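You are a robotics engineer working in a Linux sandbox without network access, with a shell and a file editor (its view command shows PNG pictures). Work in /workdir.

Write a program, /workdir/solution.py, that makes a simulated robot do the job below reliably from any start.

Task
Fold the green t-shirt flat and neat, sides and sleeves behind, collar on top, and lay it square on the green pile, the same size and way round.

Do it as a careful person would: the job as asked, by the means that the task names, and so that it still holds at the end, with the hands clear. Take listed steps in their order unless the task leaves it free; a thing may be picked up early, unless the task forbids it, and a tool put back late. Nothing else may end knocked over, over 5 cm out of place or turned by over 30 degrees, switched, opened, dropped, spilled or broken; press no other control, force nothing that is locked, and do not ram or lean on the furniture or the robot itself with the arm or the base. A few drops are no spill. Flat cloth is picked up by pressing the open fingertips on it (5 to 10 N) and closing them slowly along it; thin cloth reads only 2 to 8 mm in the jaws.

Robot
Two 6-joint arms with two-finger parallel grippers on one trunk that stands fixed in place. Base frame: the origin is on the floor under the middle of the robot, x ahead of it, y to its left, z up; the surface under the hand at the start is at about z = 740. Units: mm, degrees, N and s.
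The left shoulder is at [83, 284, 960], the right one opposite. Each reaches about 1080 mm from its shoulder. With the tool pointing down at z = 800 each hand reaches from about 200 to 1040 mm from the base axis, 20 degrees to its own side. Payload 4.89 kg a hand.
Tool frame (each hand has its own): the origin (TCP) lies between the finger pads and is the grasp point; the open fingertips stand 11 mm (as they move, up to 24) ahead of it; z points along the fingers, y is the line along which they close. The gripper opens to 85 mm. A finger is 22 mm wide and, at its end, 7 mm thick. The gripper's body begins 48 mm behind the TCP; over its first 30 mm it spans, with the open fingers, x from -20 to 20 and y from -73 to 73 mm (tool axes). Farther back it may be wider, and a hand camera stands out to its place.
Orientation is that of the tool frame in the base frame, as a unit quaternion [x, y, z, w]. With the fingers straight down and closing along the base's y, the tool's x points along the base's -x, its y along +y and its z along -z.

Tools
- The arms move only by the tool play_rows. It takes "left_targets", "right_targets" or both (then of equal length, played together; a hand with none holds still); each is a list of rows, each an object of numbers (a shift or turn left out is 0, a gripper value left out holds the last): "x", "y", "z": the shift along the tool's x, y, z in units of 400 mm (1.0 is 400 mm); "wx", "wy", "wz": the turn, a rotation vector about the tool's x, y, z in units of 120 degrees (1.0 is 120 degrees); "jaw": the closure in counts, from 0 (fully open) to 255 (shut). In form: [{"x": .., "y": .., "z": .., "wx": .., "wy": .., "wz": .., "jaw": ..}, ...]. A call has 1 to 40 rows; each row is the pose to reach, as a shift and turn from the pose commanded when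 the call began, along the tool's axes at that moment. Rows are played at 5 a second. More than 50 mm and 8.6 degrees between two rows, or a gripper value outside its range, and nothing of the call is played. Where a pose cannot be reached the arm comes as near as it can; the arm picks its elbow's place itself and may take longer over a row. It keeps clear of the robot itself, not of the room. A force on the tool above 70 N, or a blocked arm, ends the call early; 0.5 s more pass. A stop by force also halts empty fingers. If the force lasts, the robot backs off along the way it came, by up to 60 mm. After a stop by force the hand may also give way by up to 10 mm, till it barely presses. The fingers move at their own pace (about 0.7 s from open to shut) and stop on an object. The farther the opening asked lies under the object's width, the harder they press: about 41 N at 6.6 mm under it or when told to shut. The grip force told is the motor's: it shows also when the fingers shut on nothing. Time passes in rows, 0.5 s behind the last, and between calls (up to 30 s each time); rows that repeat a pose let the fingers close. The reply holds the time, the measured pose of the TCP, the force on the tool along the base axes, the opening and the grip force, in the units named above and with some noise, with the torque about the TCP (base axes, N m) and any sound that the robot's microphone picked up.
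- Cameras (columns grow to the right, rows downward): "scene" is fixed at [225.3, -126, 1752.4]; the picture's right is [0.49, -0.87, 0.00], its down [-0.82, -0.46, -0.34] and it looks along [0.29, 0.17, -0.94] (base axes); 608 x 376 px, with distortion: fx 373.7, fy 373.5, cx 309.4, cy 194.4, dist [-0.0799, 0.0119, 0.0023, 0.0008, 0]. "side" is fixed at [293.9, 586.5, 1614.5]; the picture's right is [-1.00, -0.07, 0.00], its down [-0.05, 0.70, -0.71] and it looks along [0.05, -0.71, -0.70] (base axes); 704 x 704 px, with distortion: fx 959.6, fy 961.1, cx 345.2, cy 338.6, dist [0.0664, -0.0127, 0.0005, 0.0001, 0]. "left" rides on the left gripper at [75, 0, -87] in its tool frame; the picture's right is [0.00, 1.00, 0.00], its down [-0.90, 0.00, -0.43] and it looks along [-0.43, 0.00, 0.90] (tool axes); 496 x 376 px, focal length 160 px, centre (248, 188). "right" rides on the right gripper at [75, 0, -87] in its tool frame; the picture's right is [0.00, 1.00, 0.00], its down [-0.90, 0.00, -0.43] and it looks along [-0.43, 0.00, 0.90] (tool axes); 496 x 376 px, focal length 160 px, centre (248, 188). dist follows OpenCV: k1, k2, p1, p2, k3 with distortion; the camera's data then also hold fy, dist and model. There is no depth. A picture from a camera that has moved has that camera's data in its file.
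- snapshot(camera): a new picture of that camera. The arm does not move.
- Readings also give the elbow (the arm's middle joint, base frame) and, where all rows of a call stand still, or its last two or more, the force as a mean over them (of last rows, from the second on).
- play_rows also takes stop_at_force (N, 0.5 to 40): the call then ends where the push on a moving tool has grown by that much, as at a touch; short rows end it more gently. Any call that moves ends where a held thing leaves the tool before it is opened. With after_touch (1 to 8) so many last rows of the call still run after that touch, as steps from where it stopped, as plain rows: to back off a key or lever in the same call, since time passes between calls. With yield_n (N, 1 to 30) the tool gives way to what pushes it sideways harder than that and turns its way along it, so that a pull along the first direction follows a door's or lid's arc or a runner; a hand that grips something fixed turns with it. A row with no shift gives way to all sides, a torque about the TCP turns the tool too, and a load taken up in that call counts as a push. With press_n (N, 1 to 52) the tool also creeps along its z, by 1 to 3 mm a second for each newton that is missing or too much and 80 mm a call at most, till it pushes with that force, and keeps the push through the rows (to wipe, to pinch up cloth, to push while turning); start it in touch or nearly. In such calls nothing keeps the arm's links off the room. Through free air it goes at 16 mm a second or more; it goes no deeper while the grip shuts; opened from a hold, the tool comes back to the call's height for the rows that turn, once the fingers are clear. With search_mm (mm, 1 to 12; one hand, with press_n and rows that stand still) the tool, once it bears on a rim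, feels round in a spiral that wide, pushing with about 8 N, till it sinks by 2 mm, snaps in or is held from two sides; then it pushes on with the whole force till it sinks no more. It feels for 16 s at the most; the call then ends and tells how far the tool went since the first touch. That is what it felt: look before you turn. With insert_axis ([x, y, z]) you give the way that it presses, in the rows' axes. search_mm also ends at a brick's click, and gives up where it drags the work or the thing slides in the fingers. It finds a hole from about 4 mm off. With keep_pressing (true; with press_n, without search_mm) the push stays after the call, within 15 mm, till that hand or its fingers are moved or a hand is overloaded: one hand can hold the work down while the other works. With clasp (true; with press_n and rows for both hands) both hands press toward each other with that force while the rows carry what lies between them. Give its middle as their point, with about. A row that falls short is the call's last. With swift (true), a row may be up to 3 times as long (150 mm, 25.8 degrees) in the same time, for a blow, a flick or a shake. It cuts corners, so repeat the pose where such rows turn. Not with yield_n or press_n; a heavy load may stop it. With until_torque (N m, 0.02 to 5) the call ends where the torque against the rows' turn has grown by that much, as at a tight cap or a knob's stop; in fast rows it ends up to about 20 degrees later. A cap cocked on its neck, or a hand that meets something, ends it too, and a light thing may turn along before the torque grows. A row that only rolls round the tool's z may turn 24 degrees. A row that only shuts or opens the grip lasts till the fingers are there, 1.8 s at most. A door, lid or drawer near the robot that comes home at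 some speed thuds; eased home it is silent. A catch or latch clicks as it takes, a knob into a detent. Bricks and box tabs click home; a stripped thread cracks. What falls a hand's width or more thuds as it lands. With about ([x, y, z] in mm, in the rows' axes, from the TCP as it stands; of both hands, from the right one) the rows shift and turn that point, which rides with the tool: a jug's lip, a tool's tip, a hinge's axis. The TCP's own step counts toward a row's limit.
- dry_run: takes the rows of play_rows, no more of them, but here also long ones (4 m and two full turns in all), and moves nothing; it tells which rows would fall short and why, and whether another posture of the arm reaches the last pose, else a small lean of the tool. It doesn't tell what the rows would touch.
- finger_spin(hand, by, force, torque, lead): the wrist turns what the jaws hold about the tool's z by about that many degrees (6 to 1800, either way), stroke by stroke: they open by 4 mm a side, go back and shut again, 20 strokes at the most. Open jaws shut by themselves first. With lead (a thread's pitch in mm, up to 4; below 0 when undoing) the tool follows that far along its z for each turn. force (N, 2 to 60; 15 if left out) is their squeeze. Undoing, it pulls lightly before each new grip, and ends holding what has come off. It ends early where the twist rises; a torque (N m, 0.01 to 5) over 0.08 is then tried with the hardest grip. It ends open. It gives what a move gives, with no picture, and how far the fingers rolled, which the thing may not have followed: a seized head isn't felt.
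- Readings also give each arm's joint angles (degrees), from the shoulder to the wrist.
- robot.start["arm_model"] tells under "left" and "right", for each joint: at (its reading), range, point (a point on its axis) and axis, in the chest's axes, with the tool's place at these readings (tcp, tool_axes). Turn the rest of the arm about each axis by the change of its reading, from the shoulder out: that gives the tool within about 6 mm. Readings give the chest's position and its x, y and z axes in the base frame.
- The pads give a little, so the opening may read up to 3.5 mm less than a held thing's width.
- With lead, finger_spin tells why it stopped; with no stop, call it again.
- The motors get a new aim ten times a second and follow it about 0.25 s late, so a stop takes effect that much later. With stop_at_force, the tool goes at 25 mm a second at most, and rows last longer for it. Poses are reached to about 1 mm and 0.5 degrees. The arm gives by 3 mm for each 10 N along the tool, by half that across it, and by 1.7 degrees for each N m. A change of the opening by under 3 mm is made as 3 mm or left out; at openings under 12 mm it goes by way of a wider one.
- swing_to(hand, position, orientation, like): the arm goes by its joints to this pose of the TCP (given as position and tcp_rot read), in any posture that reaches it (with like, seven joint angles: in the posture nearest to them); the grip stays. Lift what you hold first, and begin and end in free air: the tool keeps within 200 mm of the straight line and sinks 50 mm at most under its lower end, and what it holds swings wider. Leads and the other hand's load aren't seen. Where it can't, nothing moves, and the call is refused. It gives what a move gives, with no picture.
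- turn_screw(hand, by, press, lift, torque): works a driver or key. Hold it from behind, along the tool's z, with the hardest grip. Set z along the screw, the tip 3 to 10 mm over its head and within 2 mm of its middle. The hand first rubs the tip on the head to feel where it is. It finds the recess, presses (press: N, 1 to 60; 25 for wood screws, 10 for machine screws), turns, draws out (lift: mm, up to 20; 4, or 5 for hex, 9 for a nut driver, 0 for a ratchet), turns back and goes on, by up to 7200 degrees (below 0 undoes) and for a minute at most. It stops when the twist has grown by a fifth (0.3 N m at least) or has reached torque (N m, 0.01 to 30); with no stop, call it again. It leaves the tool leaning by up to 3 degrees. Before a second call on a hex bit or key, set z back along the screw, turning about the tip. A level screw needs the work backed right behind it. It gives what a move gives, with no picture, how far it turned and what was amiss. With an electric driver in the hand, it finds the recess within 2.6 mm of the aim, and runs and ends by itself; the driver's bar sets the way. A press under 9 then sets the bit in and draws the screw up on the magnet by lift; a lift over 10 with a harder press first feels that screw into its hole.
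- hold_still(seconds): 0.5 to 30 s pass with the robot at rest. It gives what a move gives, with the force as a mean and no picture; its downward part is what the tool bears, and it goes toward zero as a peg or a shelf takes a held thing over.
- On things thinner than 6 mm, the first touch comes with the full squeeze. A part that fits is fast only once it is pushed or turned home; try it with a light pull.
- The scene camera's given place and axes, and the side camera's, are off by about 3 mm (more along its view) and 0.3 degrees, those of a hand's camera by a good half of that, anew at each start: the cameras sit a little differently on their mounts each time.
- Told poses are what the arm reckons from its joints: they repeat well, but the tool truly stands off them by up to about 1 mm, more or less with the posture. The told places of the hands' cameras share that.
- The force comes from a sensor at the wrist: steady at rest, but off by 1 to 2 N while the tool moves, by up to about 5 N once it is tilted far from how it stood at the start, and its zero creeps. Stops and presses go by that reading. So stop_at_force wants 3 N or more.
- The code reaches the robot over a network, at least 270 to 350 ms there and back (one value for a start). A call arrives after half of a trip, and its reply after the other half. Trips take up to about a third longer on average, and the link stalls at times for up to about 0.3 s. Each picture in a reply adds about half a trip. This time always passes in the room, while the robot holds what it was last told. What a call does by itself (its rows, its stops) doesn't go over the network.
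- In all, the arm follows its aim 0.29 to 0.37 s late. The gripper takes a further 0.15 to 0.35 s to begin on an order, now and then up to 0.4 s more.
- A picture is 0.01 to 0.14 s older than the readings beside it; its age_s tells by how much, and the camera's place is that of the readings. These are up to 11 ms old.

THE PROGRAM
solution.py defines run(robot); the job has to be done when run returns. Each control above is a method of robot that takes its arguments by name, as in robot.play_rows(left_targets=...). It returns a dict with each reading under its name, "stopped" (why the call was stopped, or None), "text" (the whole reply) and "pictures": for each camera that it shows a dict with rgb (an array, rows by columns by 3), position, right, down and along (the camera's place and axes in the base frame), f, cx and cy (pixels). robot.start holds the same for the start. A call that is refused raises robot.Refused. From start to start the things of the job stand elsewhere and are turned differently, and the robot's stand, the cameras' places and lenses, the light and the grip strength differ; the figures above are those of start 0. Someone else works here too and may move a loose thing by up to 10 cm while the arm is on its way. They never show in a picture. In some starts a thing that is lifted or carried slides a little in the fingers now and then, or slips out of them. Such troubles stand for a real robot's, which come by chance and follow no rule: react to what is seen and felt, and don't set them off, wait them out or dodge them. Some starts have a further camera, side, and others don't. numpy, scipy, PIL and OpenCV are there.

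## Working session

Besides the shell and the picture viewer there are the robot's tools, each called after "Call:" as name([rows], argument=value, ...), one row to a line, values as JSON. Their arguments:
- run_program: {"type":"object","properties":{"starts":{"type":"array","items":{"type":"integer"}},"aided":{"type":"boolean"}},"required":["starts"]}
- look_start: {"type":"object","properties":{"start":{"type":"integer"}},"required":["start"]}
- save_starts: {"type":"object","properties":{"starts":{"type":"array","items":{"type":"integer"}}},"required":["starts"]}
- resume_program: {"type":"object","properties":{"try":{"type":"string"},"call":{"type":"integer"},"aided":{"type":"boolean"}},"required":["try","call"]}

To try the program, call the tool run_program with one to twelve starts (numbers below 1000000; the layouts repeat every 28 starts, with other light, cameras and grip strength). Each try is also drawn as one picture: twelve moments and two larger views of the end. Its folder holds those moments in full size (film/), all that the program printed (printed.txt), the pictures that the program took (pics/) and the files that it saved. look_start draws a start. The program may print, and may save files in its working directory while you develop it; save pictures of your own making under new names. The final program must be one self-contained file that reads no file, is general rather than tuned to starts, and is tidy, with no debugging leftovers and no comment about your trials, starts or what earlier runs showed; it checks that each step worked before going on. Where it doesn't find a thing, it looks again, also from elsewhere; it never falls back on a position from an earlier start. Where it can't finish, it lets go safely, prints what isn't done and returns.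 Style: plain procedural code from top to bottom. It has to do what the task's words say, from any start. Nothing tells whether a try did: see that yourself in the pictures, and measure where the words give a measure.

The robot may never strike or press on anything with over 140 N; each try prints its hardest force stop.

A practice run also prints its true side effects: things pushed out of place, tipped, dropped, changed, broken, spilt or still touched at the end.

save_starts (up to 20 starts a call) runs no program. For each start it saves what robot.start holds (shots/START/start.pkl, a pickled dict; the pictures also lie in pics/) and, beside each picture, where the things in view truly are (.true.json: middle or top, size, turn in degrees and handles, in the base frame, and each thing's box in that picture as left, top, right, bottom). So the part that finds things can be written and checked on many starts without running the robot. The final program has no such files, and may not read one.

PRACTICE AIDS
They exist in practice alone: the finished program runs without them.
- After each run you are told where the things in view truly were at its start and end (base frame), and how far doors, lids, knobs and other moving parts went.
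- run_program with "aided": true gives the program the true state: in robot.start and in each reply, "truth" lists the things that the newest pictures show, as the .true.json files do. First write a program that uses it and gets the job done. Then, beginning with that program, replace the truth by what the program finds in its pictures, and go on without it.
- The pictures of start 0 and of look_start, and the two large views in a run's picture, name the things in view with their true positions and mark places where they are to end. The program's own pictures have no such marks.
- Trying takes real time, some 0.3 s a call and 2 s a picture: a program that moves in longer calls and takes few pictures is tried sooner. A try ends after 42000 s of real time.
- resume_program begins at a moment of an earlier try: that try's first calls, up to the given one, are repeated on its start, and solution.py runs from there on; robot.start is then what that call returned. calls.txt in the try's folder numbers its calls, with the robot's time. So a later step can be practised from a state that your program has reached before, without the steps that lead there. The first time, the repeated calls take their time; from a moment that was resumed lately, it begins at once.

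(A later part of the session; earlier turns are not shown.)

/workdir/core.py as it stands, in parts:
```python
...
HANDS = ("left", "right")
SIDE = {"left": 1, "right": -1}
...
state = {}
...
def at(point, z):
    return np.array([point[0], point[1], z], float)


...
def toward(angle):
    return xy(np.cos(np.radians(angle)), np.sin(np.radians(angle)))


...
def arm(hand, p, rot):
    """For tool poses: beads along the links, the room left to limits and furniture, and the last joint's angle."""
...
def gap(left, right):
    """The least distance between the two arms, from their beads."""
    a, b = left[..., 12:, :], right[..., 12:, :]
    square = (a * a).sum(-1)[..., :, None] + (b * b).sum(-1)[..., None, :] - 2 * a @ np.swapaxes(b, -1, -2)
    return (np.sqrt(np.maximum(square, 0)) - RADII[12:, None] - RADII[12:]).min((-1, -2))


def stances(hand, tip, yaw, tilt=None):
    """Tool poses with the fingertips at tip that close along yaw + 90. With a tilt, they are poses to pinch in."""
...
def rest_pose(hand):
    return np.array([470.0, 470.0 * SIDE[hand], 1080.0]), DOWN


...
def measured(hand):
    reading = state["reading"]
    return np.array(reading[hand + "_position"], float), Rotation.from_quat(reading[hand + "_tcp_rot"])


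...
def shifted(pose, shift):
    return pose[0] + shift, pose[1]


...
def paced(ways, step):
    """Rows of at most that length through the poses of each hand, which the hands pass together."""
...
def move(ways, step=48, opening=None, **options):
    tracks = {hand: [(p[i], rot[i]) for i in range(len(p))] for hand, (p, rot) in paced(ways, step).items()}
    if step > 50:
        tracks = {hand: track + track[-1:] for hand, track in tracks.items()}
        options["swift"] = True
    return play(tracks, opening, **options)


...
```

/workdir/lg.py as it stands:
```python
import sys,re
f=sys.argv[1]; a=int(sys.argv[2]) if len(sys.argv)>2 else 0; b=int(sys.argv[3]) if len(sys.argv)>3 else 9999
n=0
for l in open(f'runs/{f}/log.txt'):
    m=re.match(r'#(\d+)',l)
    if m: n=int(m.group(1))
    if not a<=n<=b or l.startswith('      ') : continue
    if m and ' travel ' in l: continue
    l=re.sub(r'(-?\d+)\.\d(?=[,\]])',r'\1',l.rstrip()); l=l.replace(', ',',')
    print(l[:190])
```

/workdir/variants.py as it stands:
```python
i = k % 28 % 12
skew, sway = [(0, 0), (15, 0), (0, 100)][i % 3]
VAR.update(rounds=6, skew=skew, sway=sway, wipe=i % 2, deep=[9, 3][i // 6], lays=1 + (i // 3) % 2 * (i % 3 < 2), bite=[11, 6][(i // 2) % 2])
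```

View /workdir/pics/a.png

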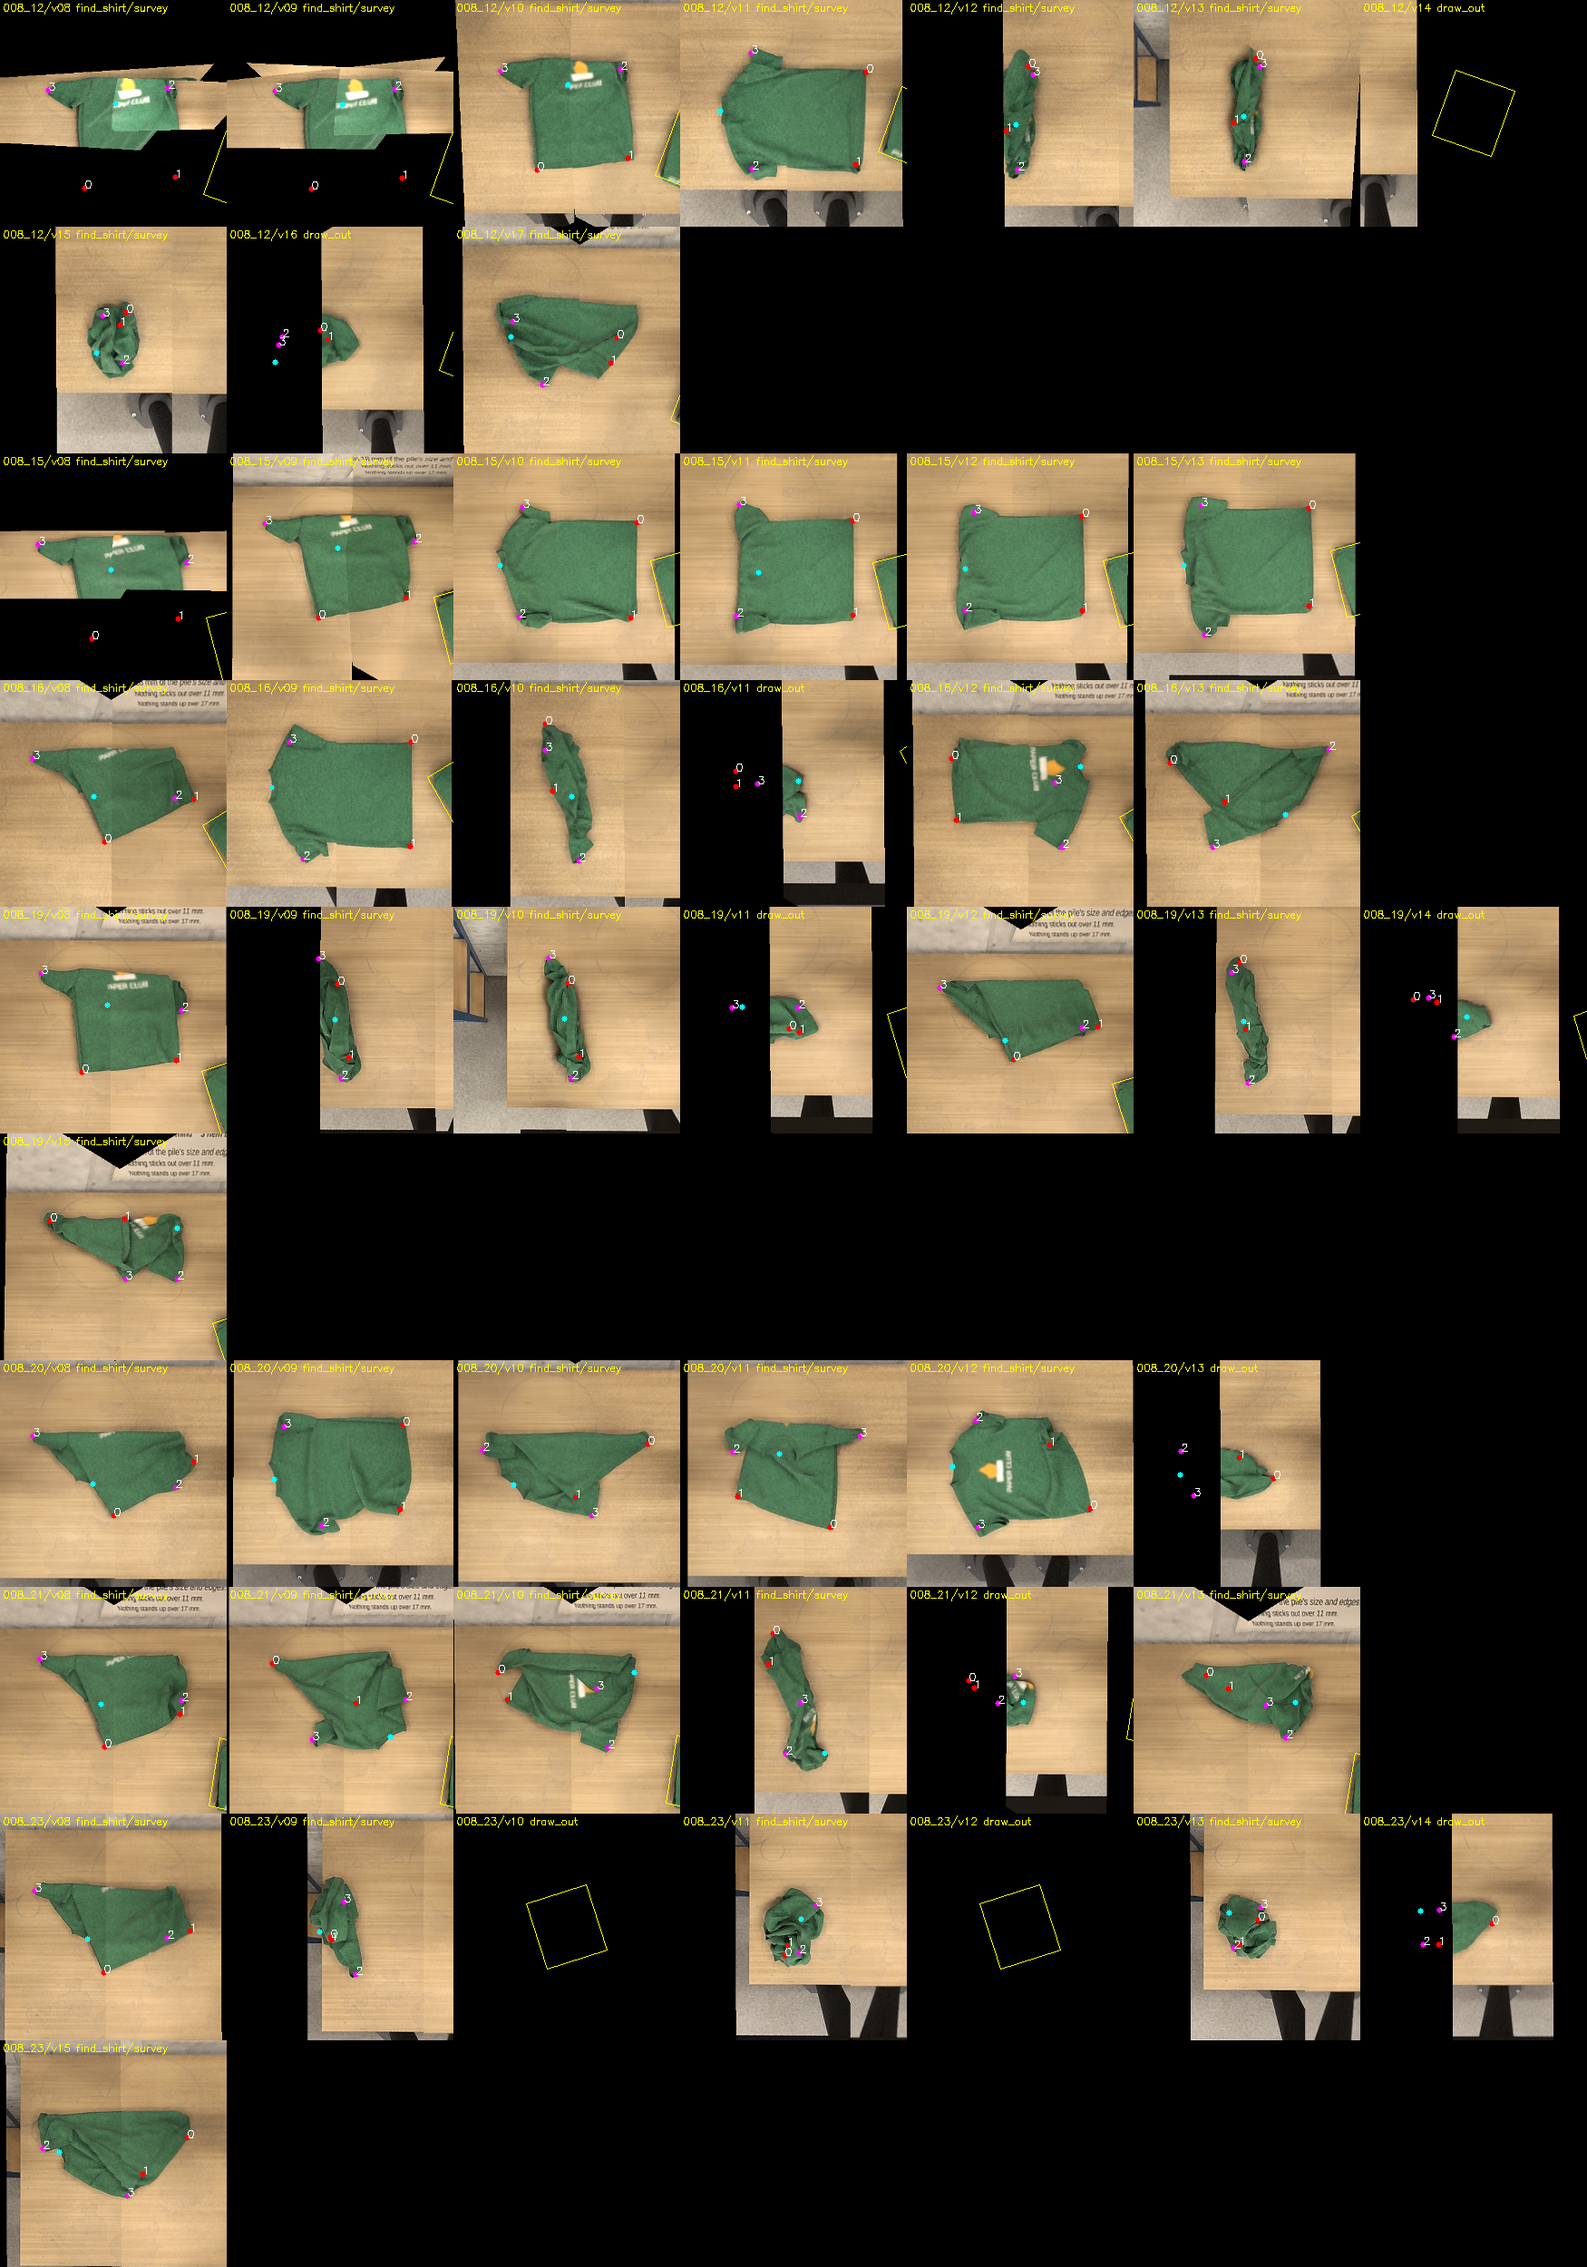

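View /workdir/pics/b.png

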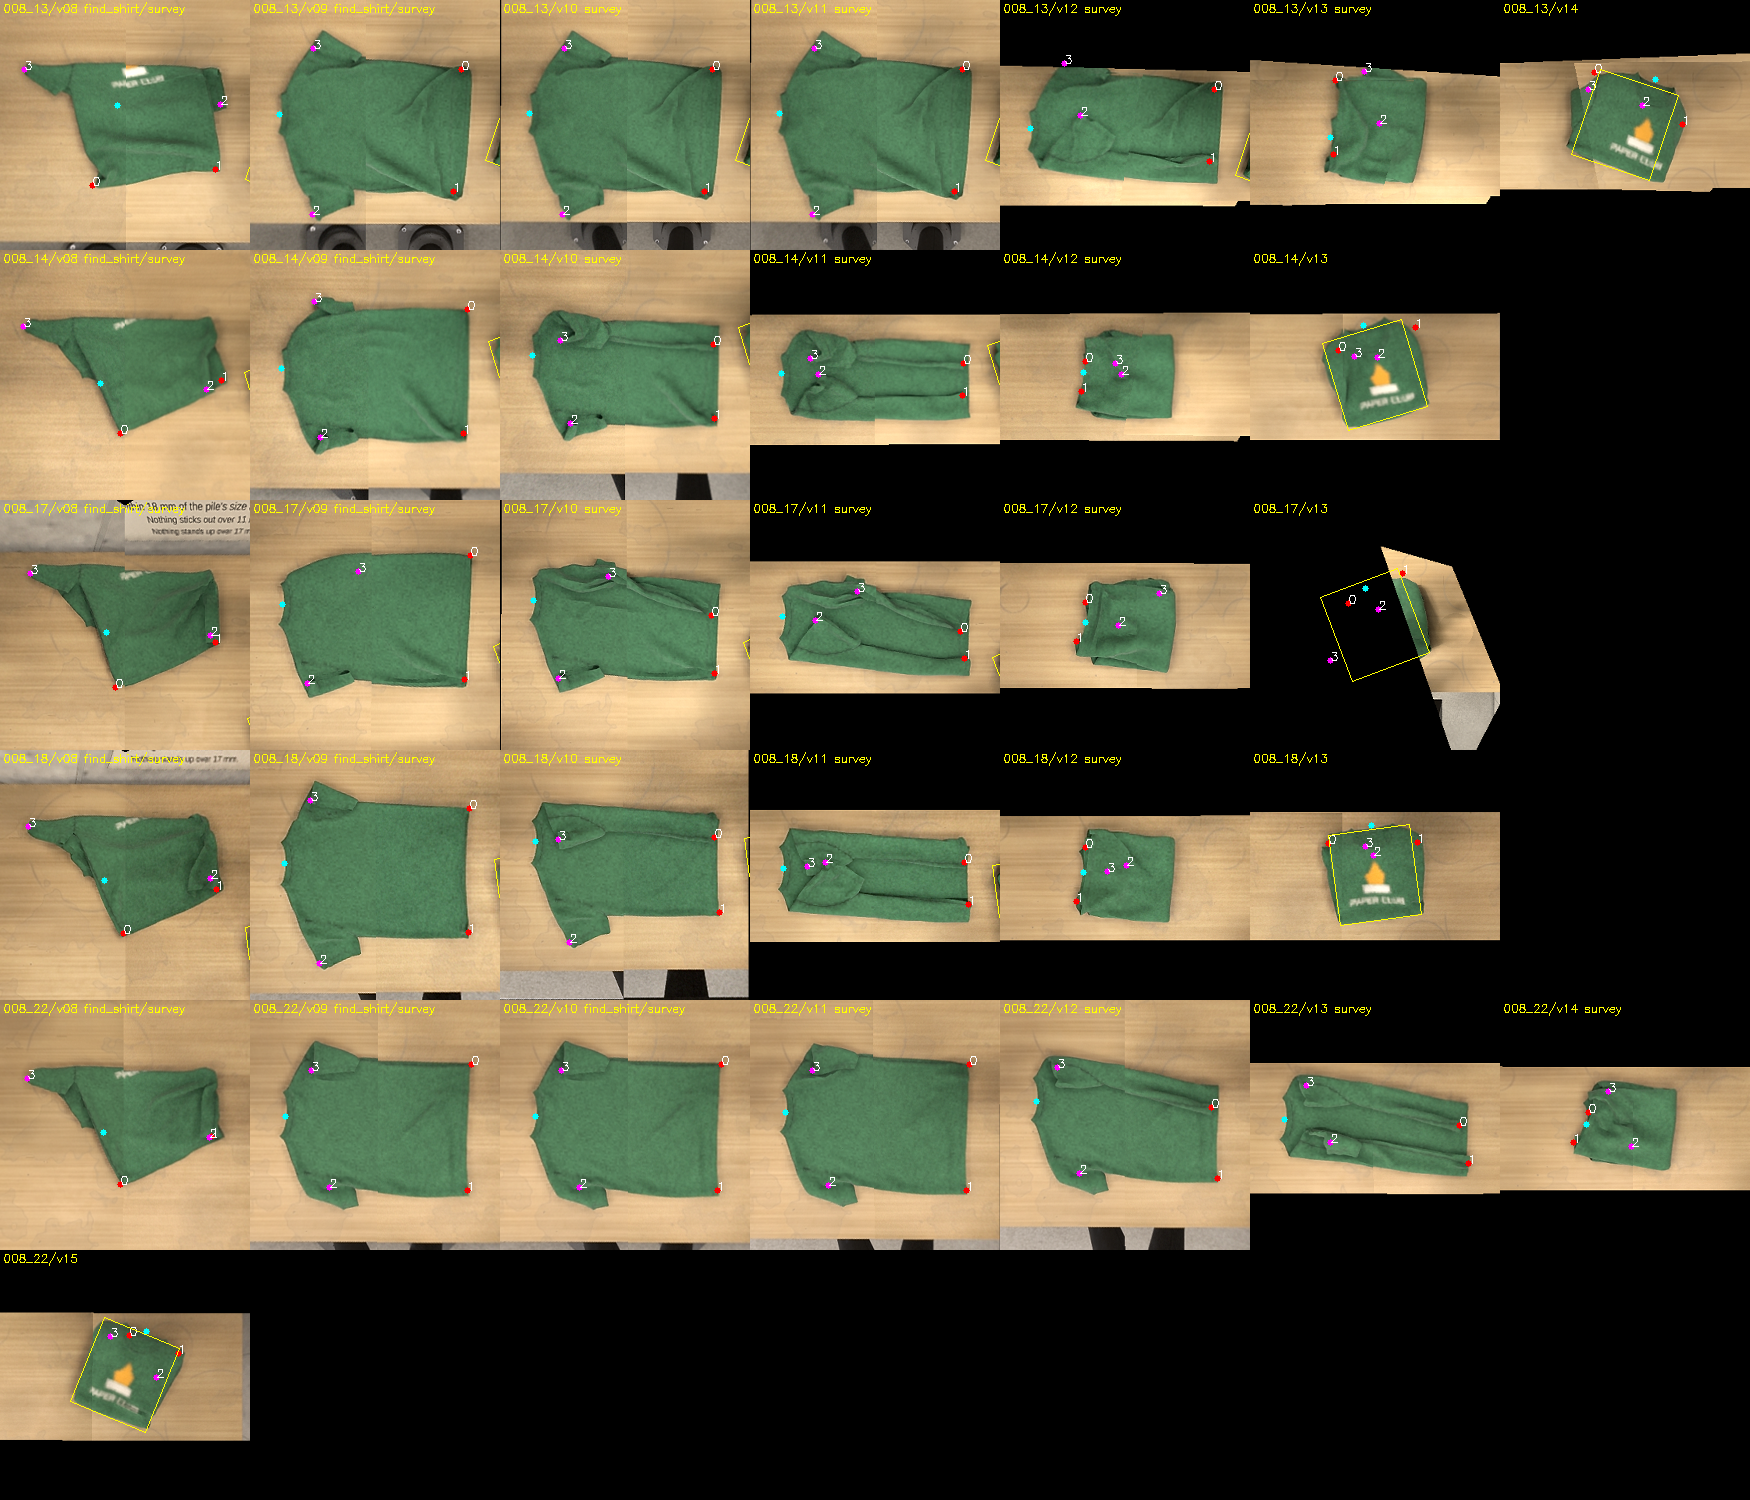

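```bash
cd /workdir && python3 lg.py 008_start12 27 62 | cut -c1-250; echo; python3 lg.py 008_start19 32 44;  echo; python3 lg.py 008_start23 32 44; echo;  python3 lg.py 008_start16 44 56
```

```text
#27 [1133s] draw_out/lay_by_tips/hang_and_lay t=54.1 l [567,391,1213] F[0,-3,0] o2.4 r [566,-37,1213] F[-0,3,-0] o4.8 gap 296
    ! ["stopped in row 4 (left hand): the force on the tool changed by as much as was asked; the commanded pose now lies on the row's line,as far along as the tool got"]
#28 [1394s] draw_out/lay_by_tips/hang_and_lay/carry t=58.5 l [965,389,787] F[0,-2,0] o2.4 r [960,-32,788] F[-0,2,1] o4.8 gap 299
#29 [1523s] draw_out/lay_by_tips/hang_and_lay/let_go t=60.9 l [965,389,787] F[0,-0,-0] o32.3 r [960,-32,787] F[-0,-0,0] o31.7 gap 299
#30 [1590s] find_shirt/survey/travel t=62.3 l [966,389,818] F[0,-0,0] o32.3 r [960,-32,807] F[-0,-0,-0] o31.7 gap 300
    ! ['right hand out of reach,approached as far as the arm can: row 1 (row 1: joint 3 at its end (1 is at the shoulder); short by 10.0 mm and 0.0 degrees)']
#31 [1607s] find_shirt/survey/travel t=64.0 l [966,389,904] F[0,0,-0] o32.3 r [958,-33,839] F[0,-0,0] o32.0 gap 307
    ! ['right hand out of reach,approached as far as the arm can: row 2 (row 2: joint 3 at its end (1 is at the shoulder); short by 64.0 mm and 0.0 degrees)']
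    view v08 after call 33 find_shirt/survey truth [[641,245,745],[678,-59,742],[977,-36,749],[971,365,751]] neck [926,140,742] open 0.69 top 782.0
#34 [1617s] find_shirt/survey/travel t=66.7 l [963,390,914] F[-0,-0,0] o32.3 r [956,-34,867] F[0,-0,0] o32.0 gap 306
    ! ['right hand out of reach,approached as far as the arm can: row 2 (row 2: joint 3 at its end (1 is at the shoulder); short by 47.0 mm and 3.0 degrees)']
#35 [1621s] find_shirt/survey/travel t=67.8 l [964,390,913] F[-0,-0,0] o32.3 r [955,-34,887] F[-0,0,0] o31.7 gap 305
    ! ['right hand out of reach,approached as far as the arm can: row 1 (row 1: joint 3 at its end (1 is at the shoulder); short by 11.0 mm and 0.0 degrees)']
    view v09 after call 37 find_shirt/survey truth [[641,245,745],[678,-59,742],[977,-36,749],[971,365,751]] neck [926,140,742] open 0.69 top 782.0
#38 [1635s] find_shirt/survey/travel t=71.9 l [872,414,1066] F[-0,-0,-0] o32.3 r [864,-143,1070] F[-0,0,0] o31.7 gap 370
    view v10 after call 40 find_shirt/survey truth [[641,245,745],[678,-59,742],[977,-36,749],[971,365,751]] neck [926,140,742] open 0.69 top 782.0
    plan cost 52
#41 [1656s] lay_by_hem/hang_and_lay/pinch/travel t=78.6 l [649,235,818] F[0,-0,0] o45.6 r [676,-66,820] F[0,0,0] o45.6 gap 155
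#43 [1679s] lay_by_hem/hang_and_lay/pinch t=80.9 l [648,237,767] F[-0,-0,1] o45.6 r [676,-65,766] F[0,0,1] o46.1 gap 156
#44 [1781s] lay_by_hem/hang_and_lay/pinch t=83.6 l [669,239,766] F[-1,-0,6] o4.0 r [697,-62,766] F[-1,0,6] o3.2 gap 156
#45 [1905s] lay_by_hem/hang_and_lay/carry t=86.8 l [727,245,962] F[0,-0,-0] o4.0 r [755,-57,962] F[0,0,0] o3.2 gap 156
#46 [1979s] lay_by_hem/hang_and_lay t=88.9 l [726,264,963] F[0,-1,0] o4.0 r [756,-75,962] F[0,2,0] o3.2 gap 194
    ! ["stopped in row 5 (left hand): the force on the tool changed by as much as was asked; the commanded pose now lies on the row's line,as far along as the tool got"]
#47 [2137s] lay_by_hem/hang_and_lay/carry t=93.8 l [880,501,1252] F[-1,0,0] o4.0 r [556,473,1240] F[3,-1,-0] o2.9 gap 27
#49 [2334s] lay_by_hem/hang_and_lay/carry t=99.3 l [896,-67,777] F[-1,0,1] o3.5 r [566,-71,779] F[1,0,0] o2.9 gap 90
#50 [2413s] lay_by_hem/hang_and_lay/let_go t=101.1 l [896,-67,777] F[0,0,0] o31.7 r [565,-71,779] F[0,-0,0] o32.0 gap 90
#51 [2457s] find_shirt/survey/travel t=104.2 l [727,415,1074] F[0,0,-0] o31.7 r [731,-105,1073] F[0,0,0] o32.0 gap 323
    view v11 after call 53 find_shirt/survey truth [[889,-113,748],[577,-76,748],[563,269,750],[953,273,745]] neck [759,375,742] open 0.89 top 777.0
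    plan cost 55
#54 [2474s] lay_by_hem/hang_and_lay/pinch/travel t=109.7 l [871,-106,821] F[0,0,0] o45.6 r [565,-87,820] F[0,-0,0] o46.1 gap 51
#56 [2500s] lay_by_hem/hang_and_lay/pinch t=112.0 l [874,-105,768] F[0,0,0] o45.6 r [565,-86,766] F[0,0,1] o46.1 gap 54
#57 [2614s] lay_by_hem/hang_and_lay/pinch t=114.8 l [877,-85,768] F[-0,-1,6] o3.2 r [567,-65,766] F[0,-2,6] o3.2 gap 52
#58 [2688s] lay_by_hem/hang_and_lay/carry t=117.0 l [881,-22,964] F[-0,0,-0] o3.2 r [570,-4,962] F[0,-0,0] o2.9 gap 61
#59 [2747s] lay_by_hem/hang_and_lay t=119.0 l [898,-23,963] F[-2,0,-0] o3.2 r [554,-3,962] F[2,0,0] o2.9 gap 93
    ! ['left hand out of reach,approached as far as the arm can: row 4 (row 4: joint 3 at its end (1 is at the shoulder); short by 6.0 mm and 0.0 degrees)',"stopped in row 4 (left hand): the
#60 [2856s] lay_by_hem/hang_and_lay/carry t=123.3 l [889,488,1251] F[-2,1,2] o2.9 r [549,467,1239] F[3,-0,-1] o2.9 gap 19
    ! ['right hand out of reach,approached as far as the arm can: row 17 (row 17: the arm would meet the other arm; short by 9.0 mm and 2.0 degrees)']
#62 [2896s] lay_by_hem/hang_and_lay/carry t=124.8 l [888,488,1250] F[-1,2,2] o2.9 r [550,457,1231] F[3,-0,-0] o2.9 gap 24
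    ! ['left hand out of reach,approached as far as the arm can: row 1 (row 1: the arm would meet the other arm; short by 12.0 mm and 2.0 degrees)']

#33 [1807s] lay_by_hem/hang_and_lay/pinch/travel t=76.5 l [508,154,821] F[-0,-0,0] o45.5 r [542,-152,820] F[0,-0,0] o46.0 gap 160
#35 [1832s] lay_by_hem/hang_and_lay/pinch t=79.1 l [508,153,766] F[0,-0,1] o45.5 r [542,-151,767] F[0,-0,0] o46.0 gap 160
#36 [1941s] lay_by_hem/hang_and_lay/pinch t=81.9 l [529,155,766] F[-3,-0,6] o3.2 r [562,-148,766] F[-1,-1,7] o2.0 gap 159
#37 [2036s] lay_by_hem/hang_and_lay/carry t=84.4 l [587,163,963] F[-0,-1,-0] o2.8 r [622,-144,963] F[-0,-0,-0] o2.0 gap 163
#38 [2110s] lay_by_hem/hang_and_lay t=86.6 l [585,183,963] F[-0,-2,-0] o2.8 r [624,-164,963] F[0,2,0] o2.0 gap 204
    ! ["stopped in row 4 (right hand): the force on the tool changed by as much as was asked; the commanded pose now lies on the row's line,as far along as the tool got"]
#39 [2261s] lay_by_hem/hang_and_lay/carry t=91.2 l [715,448,1250] F[-1,-1,-0] o2.8 r [393,348,1251] F[0,-0,-1] o2.0 gap 23
#41 [2318s] lay_by_hem/hang_and_lay/carry t=92.9 l [714,436,1240] F[-1,-1,-0] o2.8 r [394,344,1248] F[0,-0,-1] o2.0 gap 27
    ! ['right hand out of reach,approached as far as the arm can: row 1 (row 1: the arm would meet the other arm; short by 9.0 mm and 2.0 degrees)']
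#42 [2383s] lay_by_hem/hang_and_lay/let_go t=94.5 l [715,436,1241] F[-0,-0,-0] o23.5 r [394,344,1248] F[-0,-0,-1] o23.2 gap 24
#43 [2451s] lay_by_hem/hang_and_lay/let_go t=96.7 l [715,391,1260] F[-0,0,-0] o23.5 r [394,299,1267] F[-0,0,-1] o23.2 gap 32
#44 [2460s] find_shirt/survey/travel t=99.9 l [553,327,1076] F[-0,-0,0] o23.5 r [555,-193,1073] F[0,0,0] o23.2 gap 324
    view v09 after call 46 find_shirt/survey truth [[660,392,800],[415,355,798],[343,379,741],[746,455,750]] neck [543,403,742] open 0.22 top 815.0

#33 [1702s] lay_by_hem/hang_and_lay/pinch/travel t=76.7 l [577,50,820] F[0,0,0] o45.2 r [705,-223,820] F[0,0,0] o46.1 gap 155
#35 [1727s] lay_by_hem/hang_and_lay/pinch t=79.2 l [577,50,765] F[0,-0,0] o45.2 r [706,-223,765] F[0,0,0] o46.1 gap 155
#36 [1836s] lay_by_hem/hang_and_lay/pinch t=82.0 l [596,58,766] F[-1,-1,6] o2.0 r [725,-215,765] F[-0,-1,6] o2.3 gap 156
#37 [1934s] lay_by_hem/hang_and_lay/carry t=84.5 l [651,85,963] F[0,-0,-0] o1.6 r [778,-188,962] F[0,0,-0] o2.3 gap 155
#38 [2012s] lay_by_hem/hang_and_lay t=86.8 l [640,107,962] F[0,-2,-0] o1.6 r [788,-210,962] F[-0,2,-1] o2.3 gap 203
    ! ["stopped in row 5 (right hand): the force on the tool changed by as much as was asked; the commanded pose now lies on the row's line,as far along as the tool got"]
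#39 [2181s] lay_by_hem/hang_and_lay/carry t=92.1 l [712,373,1254] F[-0,0,0] o1.6 r [406,304,1257] F[0,0,-1] o2.3 gap 42
    ! ['right hand out of reach,approached as far as the arm can: row 20 (row 20: the arm would meet the other arm; short by 26.0 mm and 4.0 degrees)']
#41 [2241s] lay_by_hem/hang_and_lay/carry t=94.0 l [724,346,1231] F[-0,0,-0] o1.6 r [412,291,1224] F[0,0,-0] o2.3 gap 43
    ! ['left hand out of reach,approached as far as the arm can: row 2 (row 2: the arm would meet the other arm; short by 15.0 mm and 1.0 degrees)']
#42 [2312s] lay_by_hem/hang_and_lay/let_go t=96.0 l [724,346,1231] F[0,0,0] o23.6 r [411,291,1224] F[0,0,-0] o23.6 gap 43
#43 [2423s] lay_by_hem/hang_and_lay/let_go t=98.2 l [724,301,1251] F[0,0,0] o23.6 r [411,245,1244] F[0,0,-1] o23.6 gap 44
#44 [2431s] find_shirt/survey/travel t=101.4 l [641,317,1074] F[0,0,0] o23.6 r [640,-204,1074] F[0,0,-0] o23.6 gap 324
    view v09 after call 46 find_shirt/survey truth [[660,368,778],[653,363,758],[537,282,774],[780,322,741]] neck [680,403,742] open 0.19 top 843.0
    plan cost 11

#46 [2283s] lay_by_hem/hang_and_lay/pinch/travel t=104.3 l [713,-73,819] F[-0,-0,0] o45.5 r [392,-71,821] F[-0,0,0] o46.1 gap 118
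#48 [2312s] lay_by_hem/hang_and_lay/pinch t=106.7 l [714,-73,766] F[-0,-0,0] o45.5 r [392,-71,766] F[-0,-0,0] o46.1 gap 118
#49 [2462s] lay_by_hem/hang_and_lay/pinch t=109.5 l [714,-53,766] F[-0,-2,7] o2.9 r [392,-51,766] F[-0,-1,5] o3.2 gap 118
#50 [2579s] lay_by_hem/hang_and_lay/carry t=111.8 l [714,7,962] F[-1,-0,0] o2.9 r [392,7,963] F[0,-0,0] o3.2 gap 117
#51 [2643s] lay_by_hem/hang_and_lay t=113.9 l [732,6,962] F[-3,0,-0] o2.9 r [374,7,964] F[3,0,0] o3.2 gap 92
    ! ["stopped in row 5 (right hand): the force on the tool changed by as much as was asked; the commanded pose now lies on the row's line,as far along as the tool got"]
#52 [2749s] lay_by_hem/hang_and_lay/carry t=117.4 l [725,380,1269] F[-2,-0,-0] o2.9 r [385,291,1271] F[2,0,0] o3.2 gap 12
    ! ['right hand out of reach,approached as far as the arm can: row 13 (row 13: the arm would meet the other arm; short by 18.0 mm and 4.0 degrees)']
#54 [2795s] lay_by_hem/hang_and_lay/carry t=119.0 l [724,389,1254] F[-3,-0,-0] o2.9 r [386,292,1268] F[3,0,0] o3.2 gap 23
    ! ['right hand out of reach,approached as far as the arm can: row 1 (row 1: the arm would meet the other arm; short by 14.0 mm and 1.0 degrees)']
#55 [2834s] lay_by_hem/hang_and_lay/let_go t=120.5 l [725,389,1254] F[-0,-0,-0] o32.8 r [385,292,1268] F[0,-0,0] o32.5 gap 21
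#56 [2867s] find_shirt/survey/travel t=126.3 l [555,435,1074] F[-0,-0,0] o32.8 r [557,-84,1074] F[-0,-0,0] o32.5 gap 322
    view v10 after call 58 find_shirt/survey truth [[825,440,742],[598,416,758],[365,328,743],[735,438,741]] neck [581,351,741] open 0.25 top 810.0
    plan cost 6
```

```bash
cd /workdir && grep -h "^    !" runs/008_start*/log.txt | grep -v "changed by as much" | cut -c1-330 | sort | uniq -c | sort -rn | head -20; python3 lg.py 008_start13 44 62; grep -A2 "plan cost" runs/008_start13/log.txt | sed -n 9,24p | cut -c1-220;  python3 lg.py 008_start17 80 100
```

```text
      3     ! ['right hand out of reach, approached as far as the arm can: row 1 (row 1: joint 3 at its end (1 is at the shoulder); short by 11.0 mm and 0.0 degrees)']
      1     ! ['right hand out of reach, approached as far as the arm can: row 4 (row 4: joint 3 at its end (1 is at the shoulder); short by 7.0 mm and 0.0 degrees)']
      1     ! ['right hand out of reach, approached as far as the arm can: row 21 (row 21: the arm would meet the other arm; short by 11.0 mm and 3.0 degrees)']
      1     ! ['right hand out of reach, approached as far as the arm can: row 20 (row 20: the arm would meet the other arm; short by 26.0 mm and 4.0 degrees)']
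      1     ! ['right hand out of reach, approached as far as the arm can: row 20 (row 20: the arm would meet the other arm; short by 15.0 mm and 3.0 degrees)']
      1     ! ['right hand out of reach, approached as far as the arm can: row 2 (row 2: the arm would meet the other arm; short by 24.0 mm and 6.0 degrees)']
      1     ! ['right hand out of reach, approached as far as the arm can: row 2 (row 2: joint 3 at its end (1 is at the shoulder); short by 64.0 mm and 0.0 degrees)']
      1     ! ['right hand out of reach, approached as far as the arm can: row 2 (row 2: joint 3 at its end (1 is at the shoulder); short by 47.0 mm and 3.0 degrees)']
      1     ! ['right hand out of reach, approached as far as the arm can: row 2 (row 2: joint 3 at its end (1 is at the shoulder); short by 37.0 mm and 0.0 degrees)']
      1     ! ['right hand out of reach, approached as far as the arm can: row 2 (row 2: joint 3 at its end (1 is at the shoulder); short by 21.0 mm and 0.0 degrees)']
      1     ! ['right hand out of reach, approached as far as the arm can: row 19 (row 19: the arm would meet the other arm; short by 14.0 mm and 3.0 degrees)']
      1     ! ['right hand out of reach, approached as far as the arm can: row 17 (row 17: the arm would meet the other arm; short by 9.0 mm and 2.0 degrees)']
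      1     ! ['right hand out of reach, approached as far as the arm can: row 16 (row 16: the arm would meet the other arm; short by 25.0 mm and 4.0 degrees)']
      1     ! ['right hand out of reach, approached as far as the arm can: row 16 (row 16: the arm would meet the other arm; short by 21.0 mm and 6.0 degrees)']
      1     ! ['right hand out of reach, approached as far as the arm can: row 16 (row 16: joint 3 at its end (1 is at the shoulder); short by 17.0 mm and 2.0 degrees)']
      1     ! ['right hand out of reach, approached as far as the arm can: row 14 (row 14: the arm would meet the other arm; short by 30.0 mm and 9.0 degrees)']
      1     ! ['right hand out of reach, approached as far as the arm can: row 14 (row 14: the arm would meet the other arm; short by 17.0 mm and 3.0 degrees)']
      1     ! ['right hand out of reach, approached as far as the arm can: row 14 (row 14: the arm would meet the other arm; short by 12.0 mm and 3.0 degrees)']
      1     ! ['right hand out of reach, approached as far as the arm can: row 13 (row 13: the arm would meet the other arm; short by 18.0 mm and 4.0 degrees)']
      1     ! ['right hand out of reach, approached as far as the arm can: row 13 (row 13: joint 3 at its end (1 is at the shoulder); short by 18.0 mm and 13.0 degrees)']
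#44 [2106s] find_shirt/survey/travel t=96.6 l [930,-130,872] F[0,-0,-1] o23.5 r [612,-138,883] F[-0,0,0] o23.2 gap 58
    ! ['left hand out of reach,approached as far as the arm can: row 2 (row 2: joint 3 at its end (1 is at the shoulder); short by 12.0 mm and 0.0 degrees)']
#45 [2121s] find_shirt/survey/travel t=101.7 l [778,391,1074] F[0,-0,-0] o23.5 r [779,-129,1073] F[-0,-0,-0] o23.2 gap 323
    view v09 after call 47 find_shirt/survey truth [[934,-116,768],[622,-96,747],[563,266,751],[988,263,756]] neck [821,351,742] open 0.91 top 768.0
{'origin': array([ 771.06,-132.96]),'ahead': array([0.11,0.99]),'length': 486.2561491248589,'width': 330.70037795263755}
    plan cost 12
#48 [2137s] fold_side/fold/pinch/travel t=107.1 l [1004,256,924] F[0,0,-0] o45.6 r [909,-127,935] F[0,-0,0] o46.4 gap 316
    ! ['right hand out of reach,approached as far as the arm can: row 13 (row 13: joint 3 at its end (1 is at the shoulder); short by 18.0 mm and 13.0 degrees)']
#49 [2153s] fold_side/fold/pinch/travel t=112.3 l [1015,248,911] F[0,-0,-0] o45.6 r [917,-138,915] F[-0,0,0] o45.9 gap 327
    ! ['right hand out of reach,approached as far as the arm can: row 16 (row 16: joint 3 at its end (1 is at the shoulder); short by 17.0 mm and 2.0 degrees)']
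#50 [2157s] fold_side/fold/set_down/let_go t=114.0 l [1015,248,911] F[0,-0,-0] o31.6 r [917,-138,915] F[-0,0,0] o32.1 gap 327
#51 [2170s] survey/travel t=118.2 l [798,331,1008] F[0,-0,-0] o31.6 r [797,-126,1008] F[-0,0,0] o32.1 gap 261
    view v10 after call 53 survey truth [[934,-116,768],[622,-96,747],[563,266,751],[988,263,756]] neck [821,351,742] open 0.91 top 768.0
    plan cost 11
#54 [2186s] fold_side/fold/pinch/travel t=123.8 l [1003,251,917] F[0,-0,-0] o45.6 r [913,-125,921] F[0,-0,0] o45.9 gap 306
    ! ['right hand out of reach,approached as far as the arm can: row 13 (row 13: joint 3 at its end (1 is at the shoulder); short by 11.0 mm and 10.0 degrees)']
#55 [2201s] fold_side/fold/pinch/travel t=128.7 l [1006,252,915] F[0,-0,-0] o45.6 r [918,-135,914] F[0,0,0] o45.9 gap 323
    ! ['left hand out of reach,approached as far as the arm can: row 16 (row 16: joint 3 at its end (1 is at the shoulder); short by 12.0 mm and 1.0 degrees)','right hand out of reach,approa
#56 [2204s] fold_side/fold/set_down/let_go t=130.2 l [1006,252,915] F[0,-1,-0] o31.6 r [918,-135,914] F[-0,0,0] o32.1 gap 323
#57 [2214s] survey/travel t=134.3 l [796,332,1008] F[0,-0,-0] o31.6 r [797,-126,1007] F[0,0,-0] o32.1 gap 261
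    view v11 after call 59 survey truth [[934,-116,768],[622,-96,747],[563,266,751],[988,263,756]] neck [821,351,742] open 0.91 top 768.0
    plan cost 2
#60 [2230s] fold_side/fold/pinch/travel t=140.2 l [562,249,821] F[0,-0,0] o45.6 r [605,-95,820] F[0,0,0] o45.9 gap 202
#62 [2249s] fold_side/fold/pinch t=142.6 l [561,249,766] F[0,-0,-0] o45.6 r [606,-94,766] F[0,-0,0] o45.9 gap 202
    plan cost 50 
      left [(40, 0, 106), (125, 0, 105), (6, 21, 48), (8, 29, 0), (20, 21, 7), (12, 14, 14), (0, 13, 15), (25, 29, 20), (8, 29, 22)] 
      right [(40, 0, 82), (49, 0, 83), (23, 29, 24), (7, 62, -33), (9, 29, -29), (58, 0, -27), (130, 0, -28), (63, 0, -21), (50, 0, -18)]
--
    plan cost 12 
      left [(7, 27, -67), (2, 13, -65), (6, 6, -64), (23, 0, -63), (69, 0, -63), (87, 0, -63), (54, 0, -63)] 
      right [(1, 0, 73), (5, 0, 73), (19, 0, 72), (38, 0, 72), (59, 0, 71), (69, 0, 71), (54, 0, 71)]
--
    plan cost 11 
      left [(1, 23, -67), (4, 14, -65), (8, 6, -64), (23, 0, -63), (68, 0, -63), (86, 0, -64), (54, 0, -64)] 
      right [(3, 0, 73), (7, 0, 73), (20, 0, 72), (39, 0, 72), (58, 0, 71), (69, 0, 71), (54, 0, 71)]
--
    plan cost 2 
      left [(40, 0, 88), (91, 0, 88), (130, 0, 88), (130, 0, 88), (130, 0, 88), (101, 0, 88), (54, 0, 88)] 
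      right [(40, 0, 66), (62, 0, 66), (79, 0, 66), (87, 0, 67), (84, 0, 68), (71, 0, 69), (54, 0, 69)]
--
#80 [4277s] put_on_pile/pinch t=188.8 l [670,88,772] F[0,-2,8] o6.9 r [469,91,769] F[0,-3,9] o6.9 gap 34
#81 [4632s] put_on_pile/carry t=195.6 l [506,-253,1060] F[0,-0,-0] o5.3 r [577,-441,1059] F[-0,0,-0] o6.0 gap 66
#83 [4974s] put_on_pile/carry t=200.5 l [291,-339,824] F[0,0,-0] o5.3 r [363,-525,827] F[0,-0,0] o6.0 gap 32
#84 [5146s] put_on_pile/let_go t=202.4 l [291,-339,824] F[0,0,-0] o32.4 r [363,-525,827] F[0,0,0] o32.0 gap 33
#85 [5235s] look_at_pile/travel t=203.6 l [291,-339,843] F[0,0,-0] o32.4 r [363,-525,849] F[0,-0,-0] o32.0 gap 32
    ! ['left hand out of reach,approached as far as the arm can: row 1 (row 1: the arm would meet the other arm; short by 11.0 mm and 0.0 degrees)','right hand out of reach,approached as far
#86 [5306s] look_at_pile/travel t=204.7 l [291,-339,843] F[-0,0,0] o32.4 r [363,-525,849] F[0,-0,-0] o32.0 gap 32
    ! ['left hand out of reach,approached as far as the arm can: row 1 (row 1: the arm would meet the other arm; short by 21.0 mm and 0.0 degrees)','right hand out of reach,approached as far
#88 [5368s] look_at_pile/travel t=206.4 l [291,-339,843] F[0,-0,-0] o32.4 r [363,-525,875] F[0,-0,-0] o32.0 gap 34
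    ! ['left hand out of reach,approached as far as the arm can: row 1 (row 1: the arm would meet the other arm; short by 30.0 mm and 0.0 degrees)','stops so far: 1']
#89 [5378s] look_at_pile/travel t=207.5 l [291,-339,843] F[0,0,-0] o32.4 r [363,-525,882] F[0,-0,-0] o32.0 gap 36
    ! ['left hand out of reach,approached as far as the arm can: row 1 (row 1: the arm would meet the other arm; short by 30.0 mm and 0.0 degrees)','right hand out of reach,approached as far
    view v13 after call 90  truth [[466,-328,790],[543,-465,759],[451,-406,803],[321,-281,741]] neck [504,-372,783] open 0.31 top 825.0
```

```bash
cd /workdir && cp core.py core_008.py && cat > calib.py <<'EOF'

import pickle, time
def run(robot):
    state.update(robot=robot, reading=robot.start, camera={}, balance={}, table=dict(near=100, far=1400, left=950, right=-1050))
    state["pose"] = {hand: measured(hand) for hand in HANDS}
    move({h: [rest_pose(h)] for h in HANDS})
    rng = np.random.default_rng(int(robot.start['left_position'][0] * 10)); out = []; t0 = time.time()
    while len(out) < 220 and time.time() - t0 < 420:
        c = np.array([rng.uniform(300, 900), rng.uniform(-600, 550), rng.choice([770, 820, rng.uniform(770, 1280)])])
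        line, sep = rng.uniform(-20, 110), rng.uniform(110, 330); goals = {}
        for h in HANDS:
            o = stances(h, c + SIDE[h] * at(toward(line), 0) * sep / 2, line + 180 * rng.integers(-1, 2) + 90 * (rng.random() < 0.25))
            i = np.argmin(o['cost'] + rng.uniform(0, 6, len(o['cost'])) + 100 * (o['room'] < 12)); goals[h] = o['p'][i], o['rot'][i]
        A = [arm(h, *goals[h]) for h in HANDS]
        if min(A[0][1][0], A[1][1][0]) < 12 or gap(A[0][0], A[1][0])[0] > 25: continue
        ways = {h: [shifted(goals[h], SIDE[h] * (at(toward(line), 0) * 70 + [0, 60, 0])), goals[h]] for h in HANDS}
        P = paced({h: w[:1] for h, w in ways.items()}, 90); n = len(P['left'][0])
        if n > 26: continue
        T = {h: [(P[h][0][i], P[h][1][i]) for i in range(n)] + [(ways[h][0][0] + (goals[h][0] - ways[h][0][0]) * t, goals[h][1]) for t in np.linspace(0, 1, 15)[1:]] for h in HANDS}
        rows = {}
        for h in HANDS:
            p0, R0 = state['pose'][h]
            rows[h + '_targets'] = [dict(zip(("x", "y", "z", "wx", "wy", "wz"), map(float, [*(R0.inv().apply(p - p0) / 400), *((R0.inv() * R).as_rotvec(degrees=True) / 120)]))) for p, R in T[h]]
        try: text = robot.dry_run(**rows)['text']
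        except robot.Refused as e: text = 'REFUSED ' + str(e)
        out.append(({h: (np.array([q[0] for q in T[h]]), np.array([q[1].as_quat() for q in T[h]])) for h in HANDS}, n, text))
        if len(out) < 4: print(n, text[:700])
        pickle.dump(out, open('calib.pkl', 'wb'))
    print(len(out))
EOF
cat core.py calib.py > solution.py
```

```text
(no output)
```

Call:
run_program(starts=[0,1,2,3], aided=true)

```text
start 0: the program ran to its end; ended at 106 s after 217 calls; force stops 0; side effects: none; picture: runs/009_start0/film.png
truly, at the start (base frame, mm): green t-shirt middle [404.0, 13.0, 766.0], its own corners (two of the hem, then the upper outer ends) [[345.0, 7.0, 746.0], [384.0, 44.0, 742.0], [404.0, -22.0, 741.0], [445.0, 153.0, 747.0]], the middle of its top edge [454.0, 38.0, 742.0], 20% lying open; folded green t-shirt middle [486.0, -365.0, 771.0], turned -114.0 degrees; folded green t-shirt middle [481.0, -367.0, 750.0], turned -117.0 degrees
truly, at the end (base frame, mm): green t-shirt middle [404.0, 13.0, 766.0], its own corners (two of the hem, then the upper outer ends) [[345.0, 7.0, 746.0], [384.0, 44.0, 742.0], [404.0, -22.0, 741.0], [445.0, 153.0, 747.0]], the middle of its top edge [454.0, 38.0, 742.0], 20% lying open; folded green t-shirt middle [486.0, -365.0, 771.0], turned -114.0 degrees; folded green t-shirt middle [481.0, -367.0, 750.0], turned -117.0 degrees
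11 left hand would fall short: row 11, 12, 13 (row 11: joint 3 at its end (1 is at the shoulder); short by 12.0 mm and 2.0 degrees; another posture of the arm reaches the last pose)
8 every row is in reach
11 every row is in reach
216

start 1: the program ran to its end; ended at 101 s after 218 calls; force stops 0; side effects: none; picture: runs/009_start1/film.png
truly, at the start (base frame, mm): green t-shirt middle [366.0, -85.0, 766.0], its own corners (two of the hem, then the upper outer ends) [[306.0, -88.0, 746.0], [347.0, -53.0, 742.0], [363.0, -120.0, 741.0], [414.0, 53.0, 747.0]], the middle of its top edge [416.0, -63.0, 742.0], 20% lying open; folded green t-shirt middle [428.0, -357.0, 771.0], turned -75.0 degrees; folded green t-shirt middle [430.0, -358.0, 750.0], turned -78.0 degrees
truly, at the end (base frame, mm): green t-shirt middle [366.0, -85.0, 766.0], its own corners (two of the hem, then the upper outer ends) [[306.0, -88.0, 746.0], [347.0, -53.0, 742.0], [363.0, -120.0, 741.0], [414.0, 53.0, 747.0]], the middle of its top edge [416.0, -63.0, 742.0], 20% lying open; folded green t-shirt middle [428.0, -357.0, 771.0], turned -75.0 degrees; folded green t-shirt middle [430.0, -358.0, 750.0], turned -78.0 degrees
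14 every row is in reach
11 every row is in reach
14 right hand would fall short: row 13, 14, 15, 16, 17, 18, 19, 20, 21, 22, 23, 24, 25, 26, 27, 28 (row 13: joint 6 at its end (1 is at the shoulder); short by 4.0 mm and 28.0 degrees; another posture of the arm reaches the last pose)
217

start 2: the program ran to its end; ended at 97 s after 221 calls; force stops 0; side effects: none; picture: runs/009_start2/film.png
truly, at the start (base frame, mm): green t-shirt middle [557.0, 42.0, 766.0], its own corners (two of the hem, then the upper outer ends) [[509.0, 8.0, 746.0], [524.0, 59.0, 742.0], [574.0, 12.0, 741.0], [524.0, 184.0, 747.0]], the middle of its top edge [588.0, 88.0, 742.0], 20% lying open; folded green t-shirt middle [616.0, -265.0, 771.0], turned -105.0 degrees; folded green t-shirt middle [612.0, -275.0, 750.0], turned -108.0 degrees
truly, at the end (base frame, mm): green t-shirt middle [557.0, 42.0, 766.0], its own corners (two of the hem, then the upper outer ends) [[509.0, 8.0, 746.0], [524.0, 59.0, 742.0], [574.0, 12.0, 741.0], [524.0, 184.0, 747.0]], the middle of its top edge [588.0, 88.0, 742.0], 20% lying open; folded green t-shirt middle [616.0, -265.0, 771.0], turned -105.0 degrees; folded green t-shirt middle [612.0, -275.0, 750.0], turned -108.0 degrees
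12 every row is in reach
9 every row is in reach
13 every row is in reach
220

start 3: the program ran to its end; ended at 107 s after 219 calls; force stops 0; side effects: none; picture: runs/009_start3/film.png
truly, at the start (base frame, mm): green t-shirt middle [592.0, -86.0, 766.0], its own corners (two of the hem, then the upper outer ends) [[537.0, -110.0, 746.0], [563.0, -62.0, 742.0], [602.0, -119.0, 741.0], [589.0, 60.0, 747.0]], the middle of its top edge [631.0, -47.0, 742.0], 20% lying open; folded green t-shirt middle [620.0, -555.0, 771.0], turned -79.0 degrees; folded green t-shirt middle [623.0, -556.0, 750.0], turned -81.0 degrees
truly, at the end (base frame, mm): green t-shirt middle [592.0, -86.0, 766.0], its own corners (two of the hem, then the upper outer ends) [[537.0, -110.0, 746.0], [563.0, -62.0, 742.0], [602.0, -119.0, 741.0], [589.0, 60.0, 747.0]], the middle of its top edge [631.0, -47.0, 742.0], 20% lying open; folded green t-shirt middle [620.0, -555.0, 771.0], turned -79.0 degrees; folded green t-shirt middle [623.0, -556.0, 750.0], turned -81.0 degrees
12 every row is in reach
13 every row is in reach
11 right hand would fall short: row 10, 11, 12, 13, 14, 15, 16, 17, 18, 19, 20, 21, 22, 23, 24 (row 10: the arm would meet the robot's body; short by 17.0 mm and 5.0 degrees; another posture of the arm reaches the last pose)
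218
```

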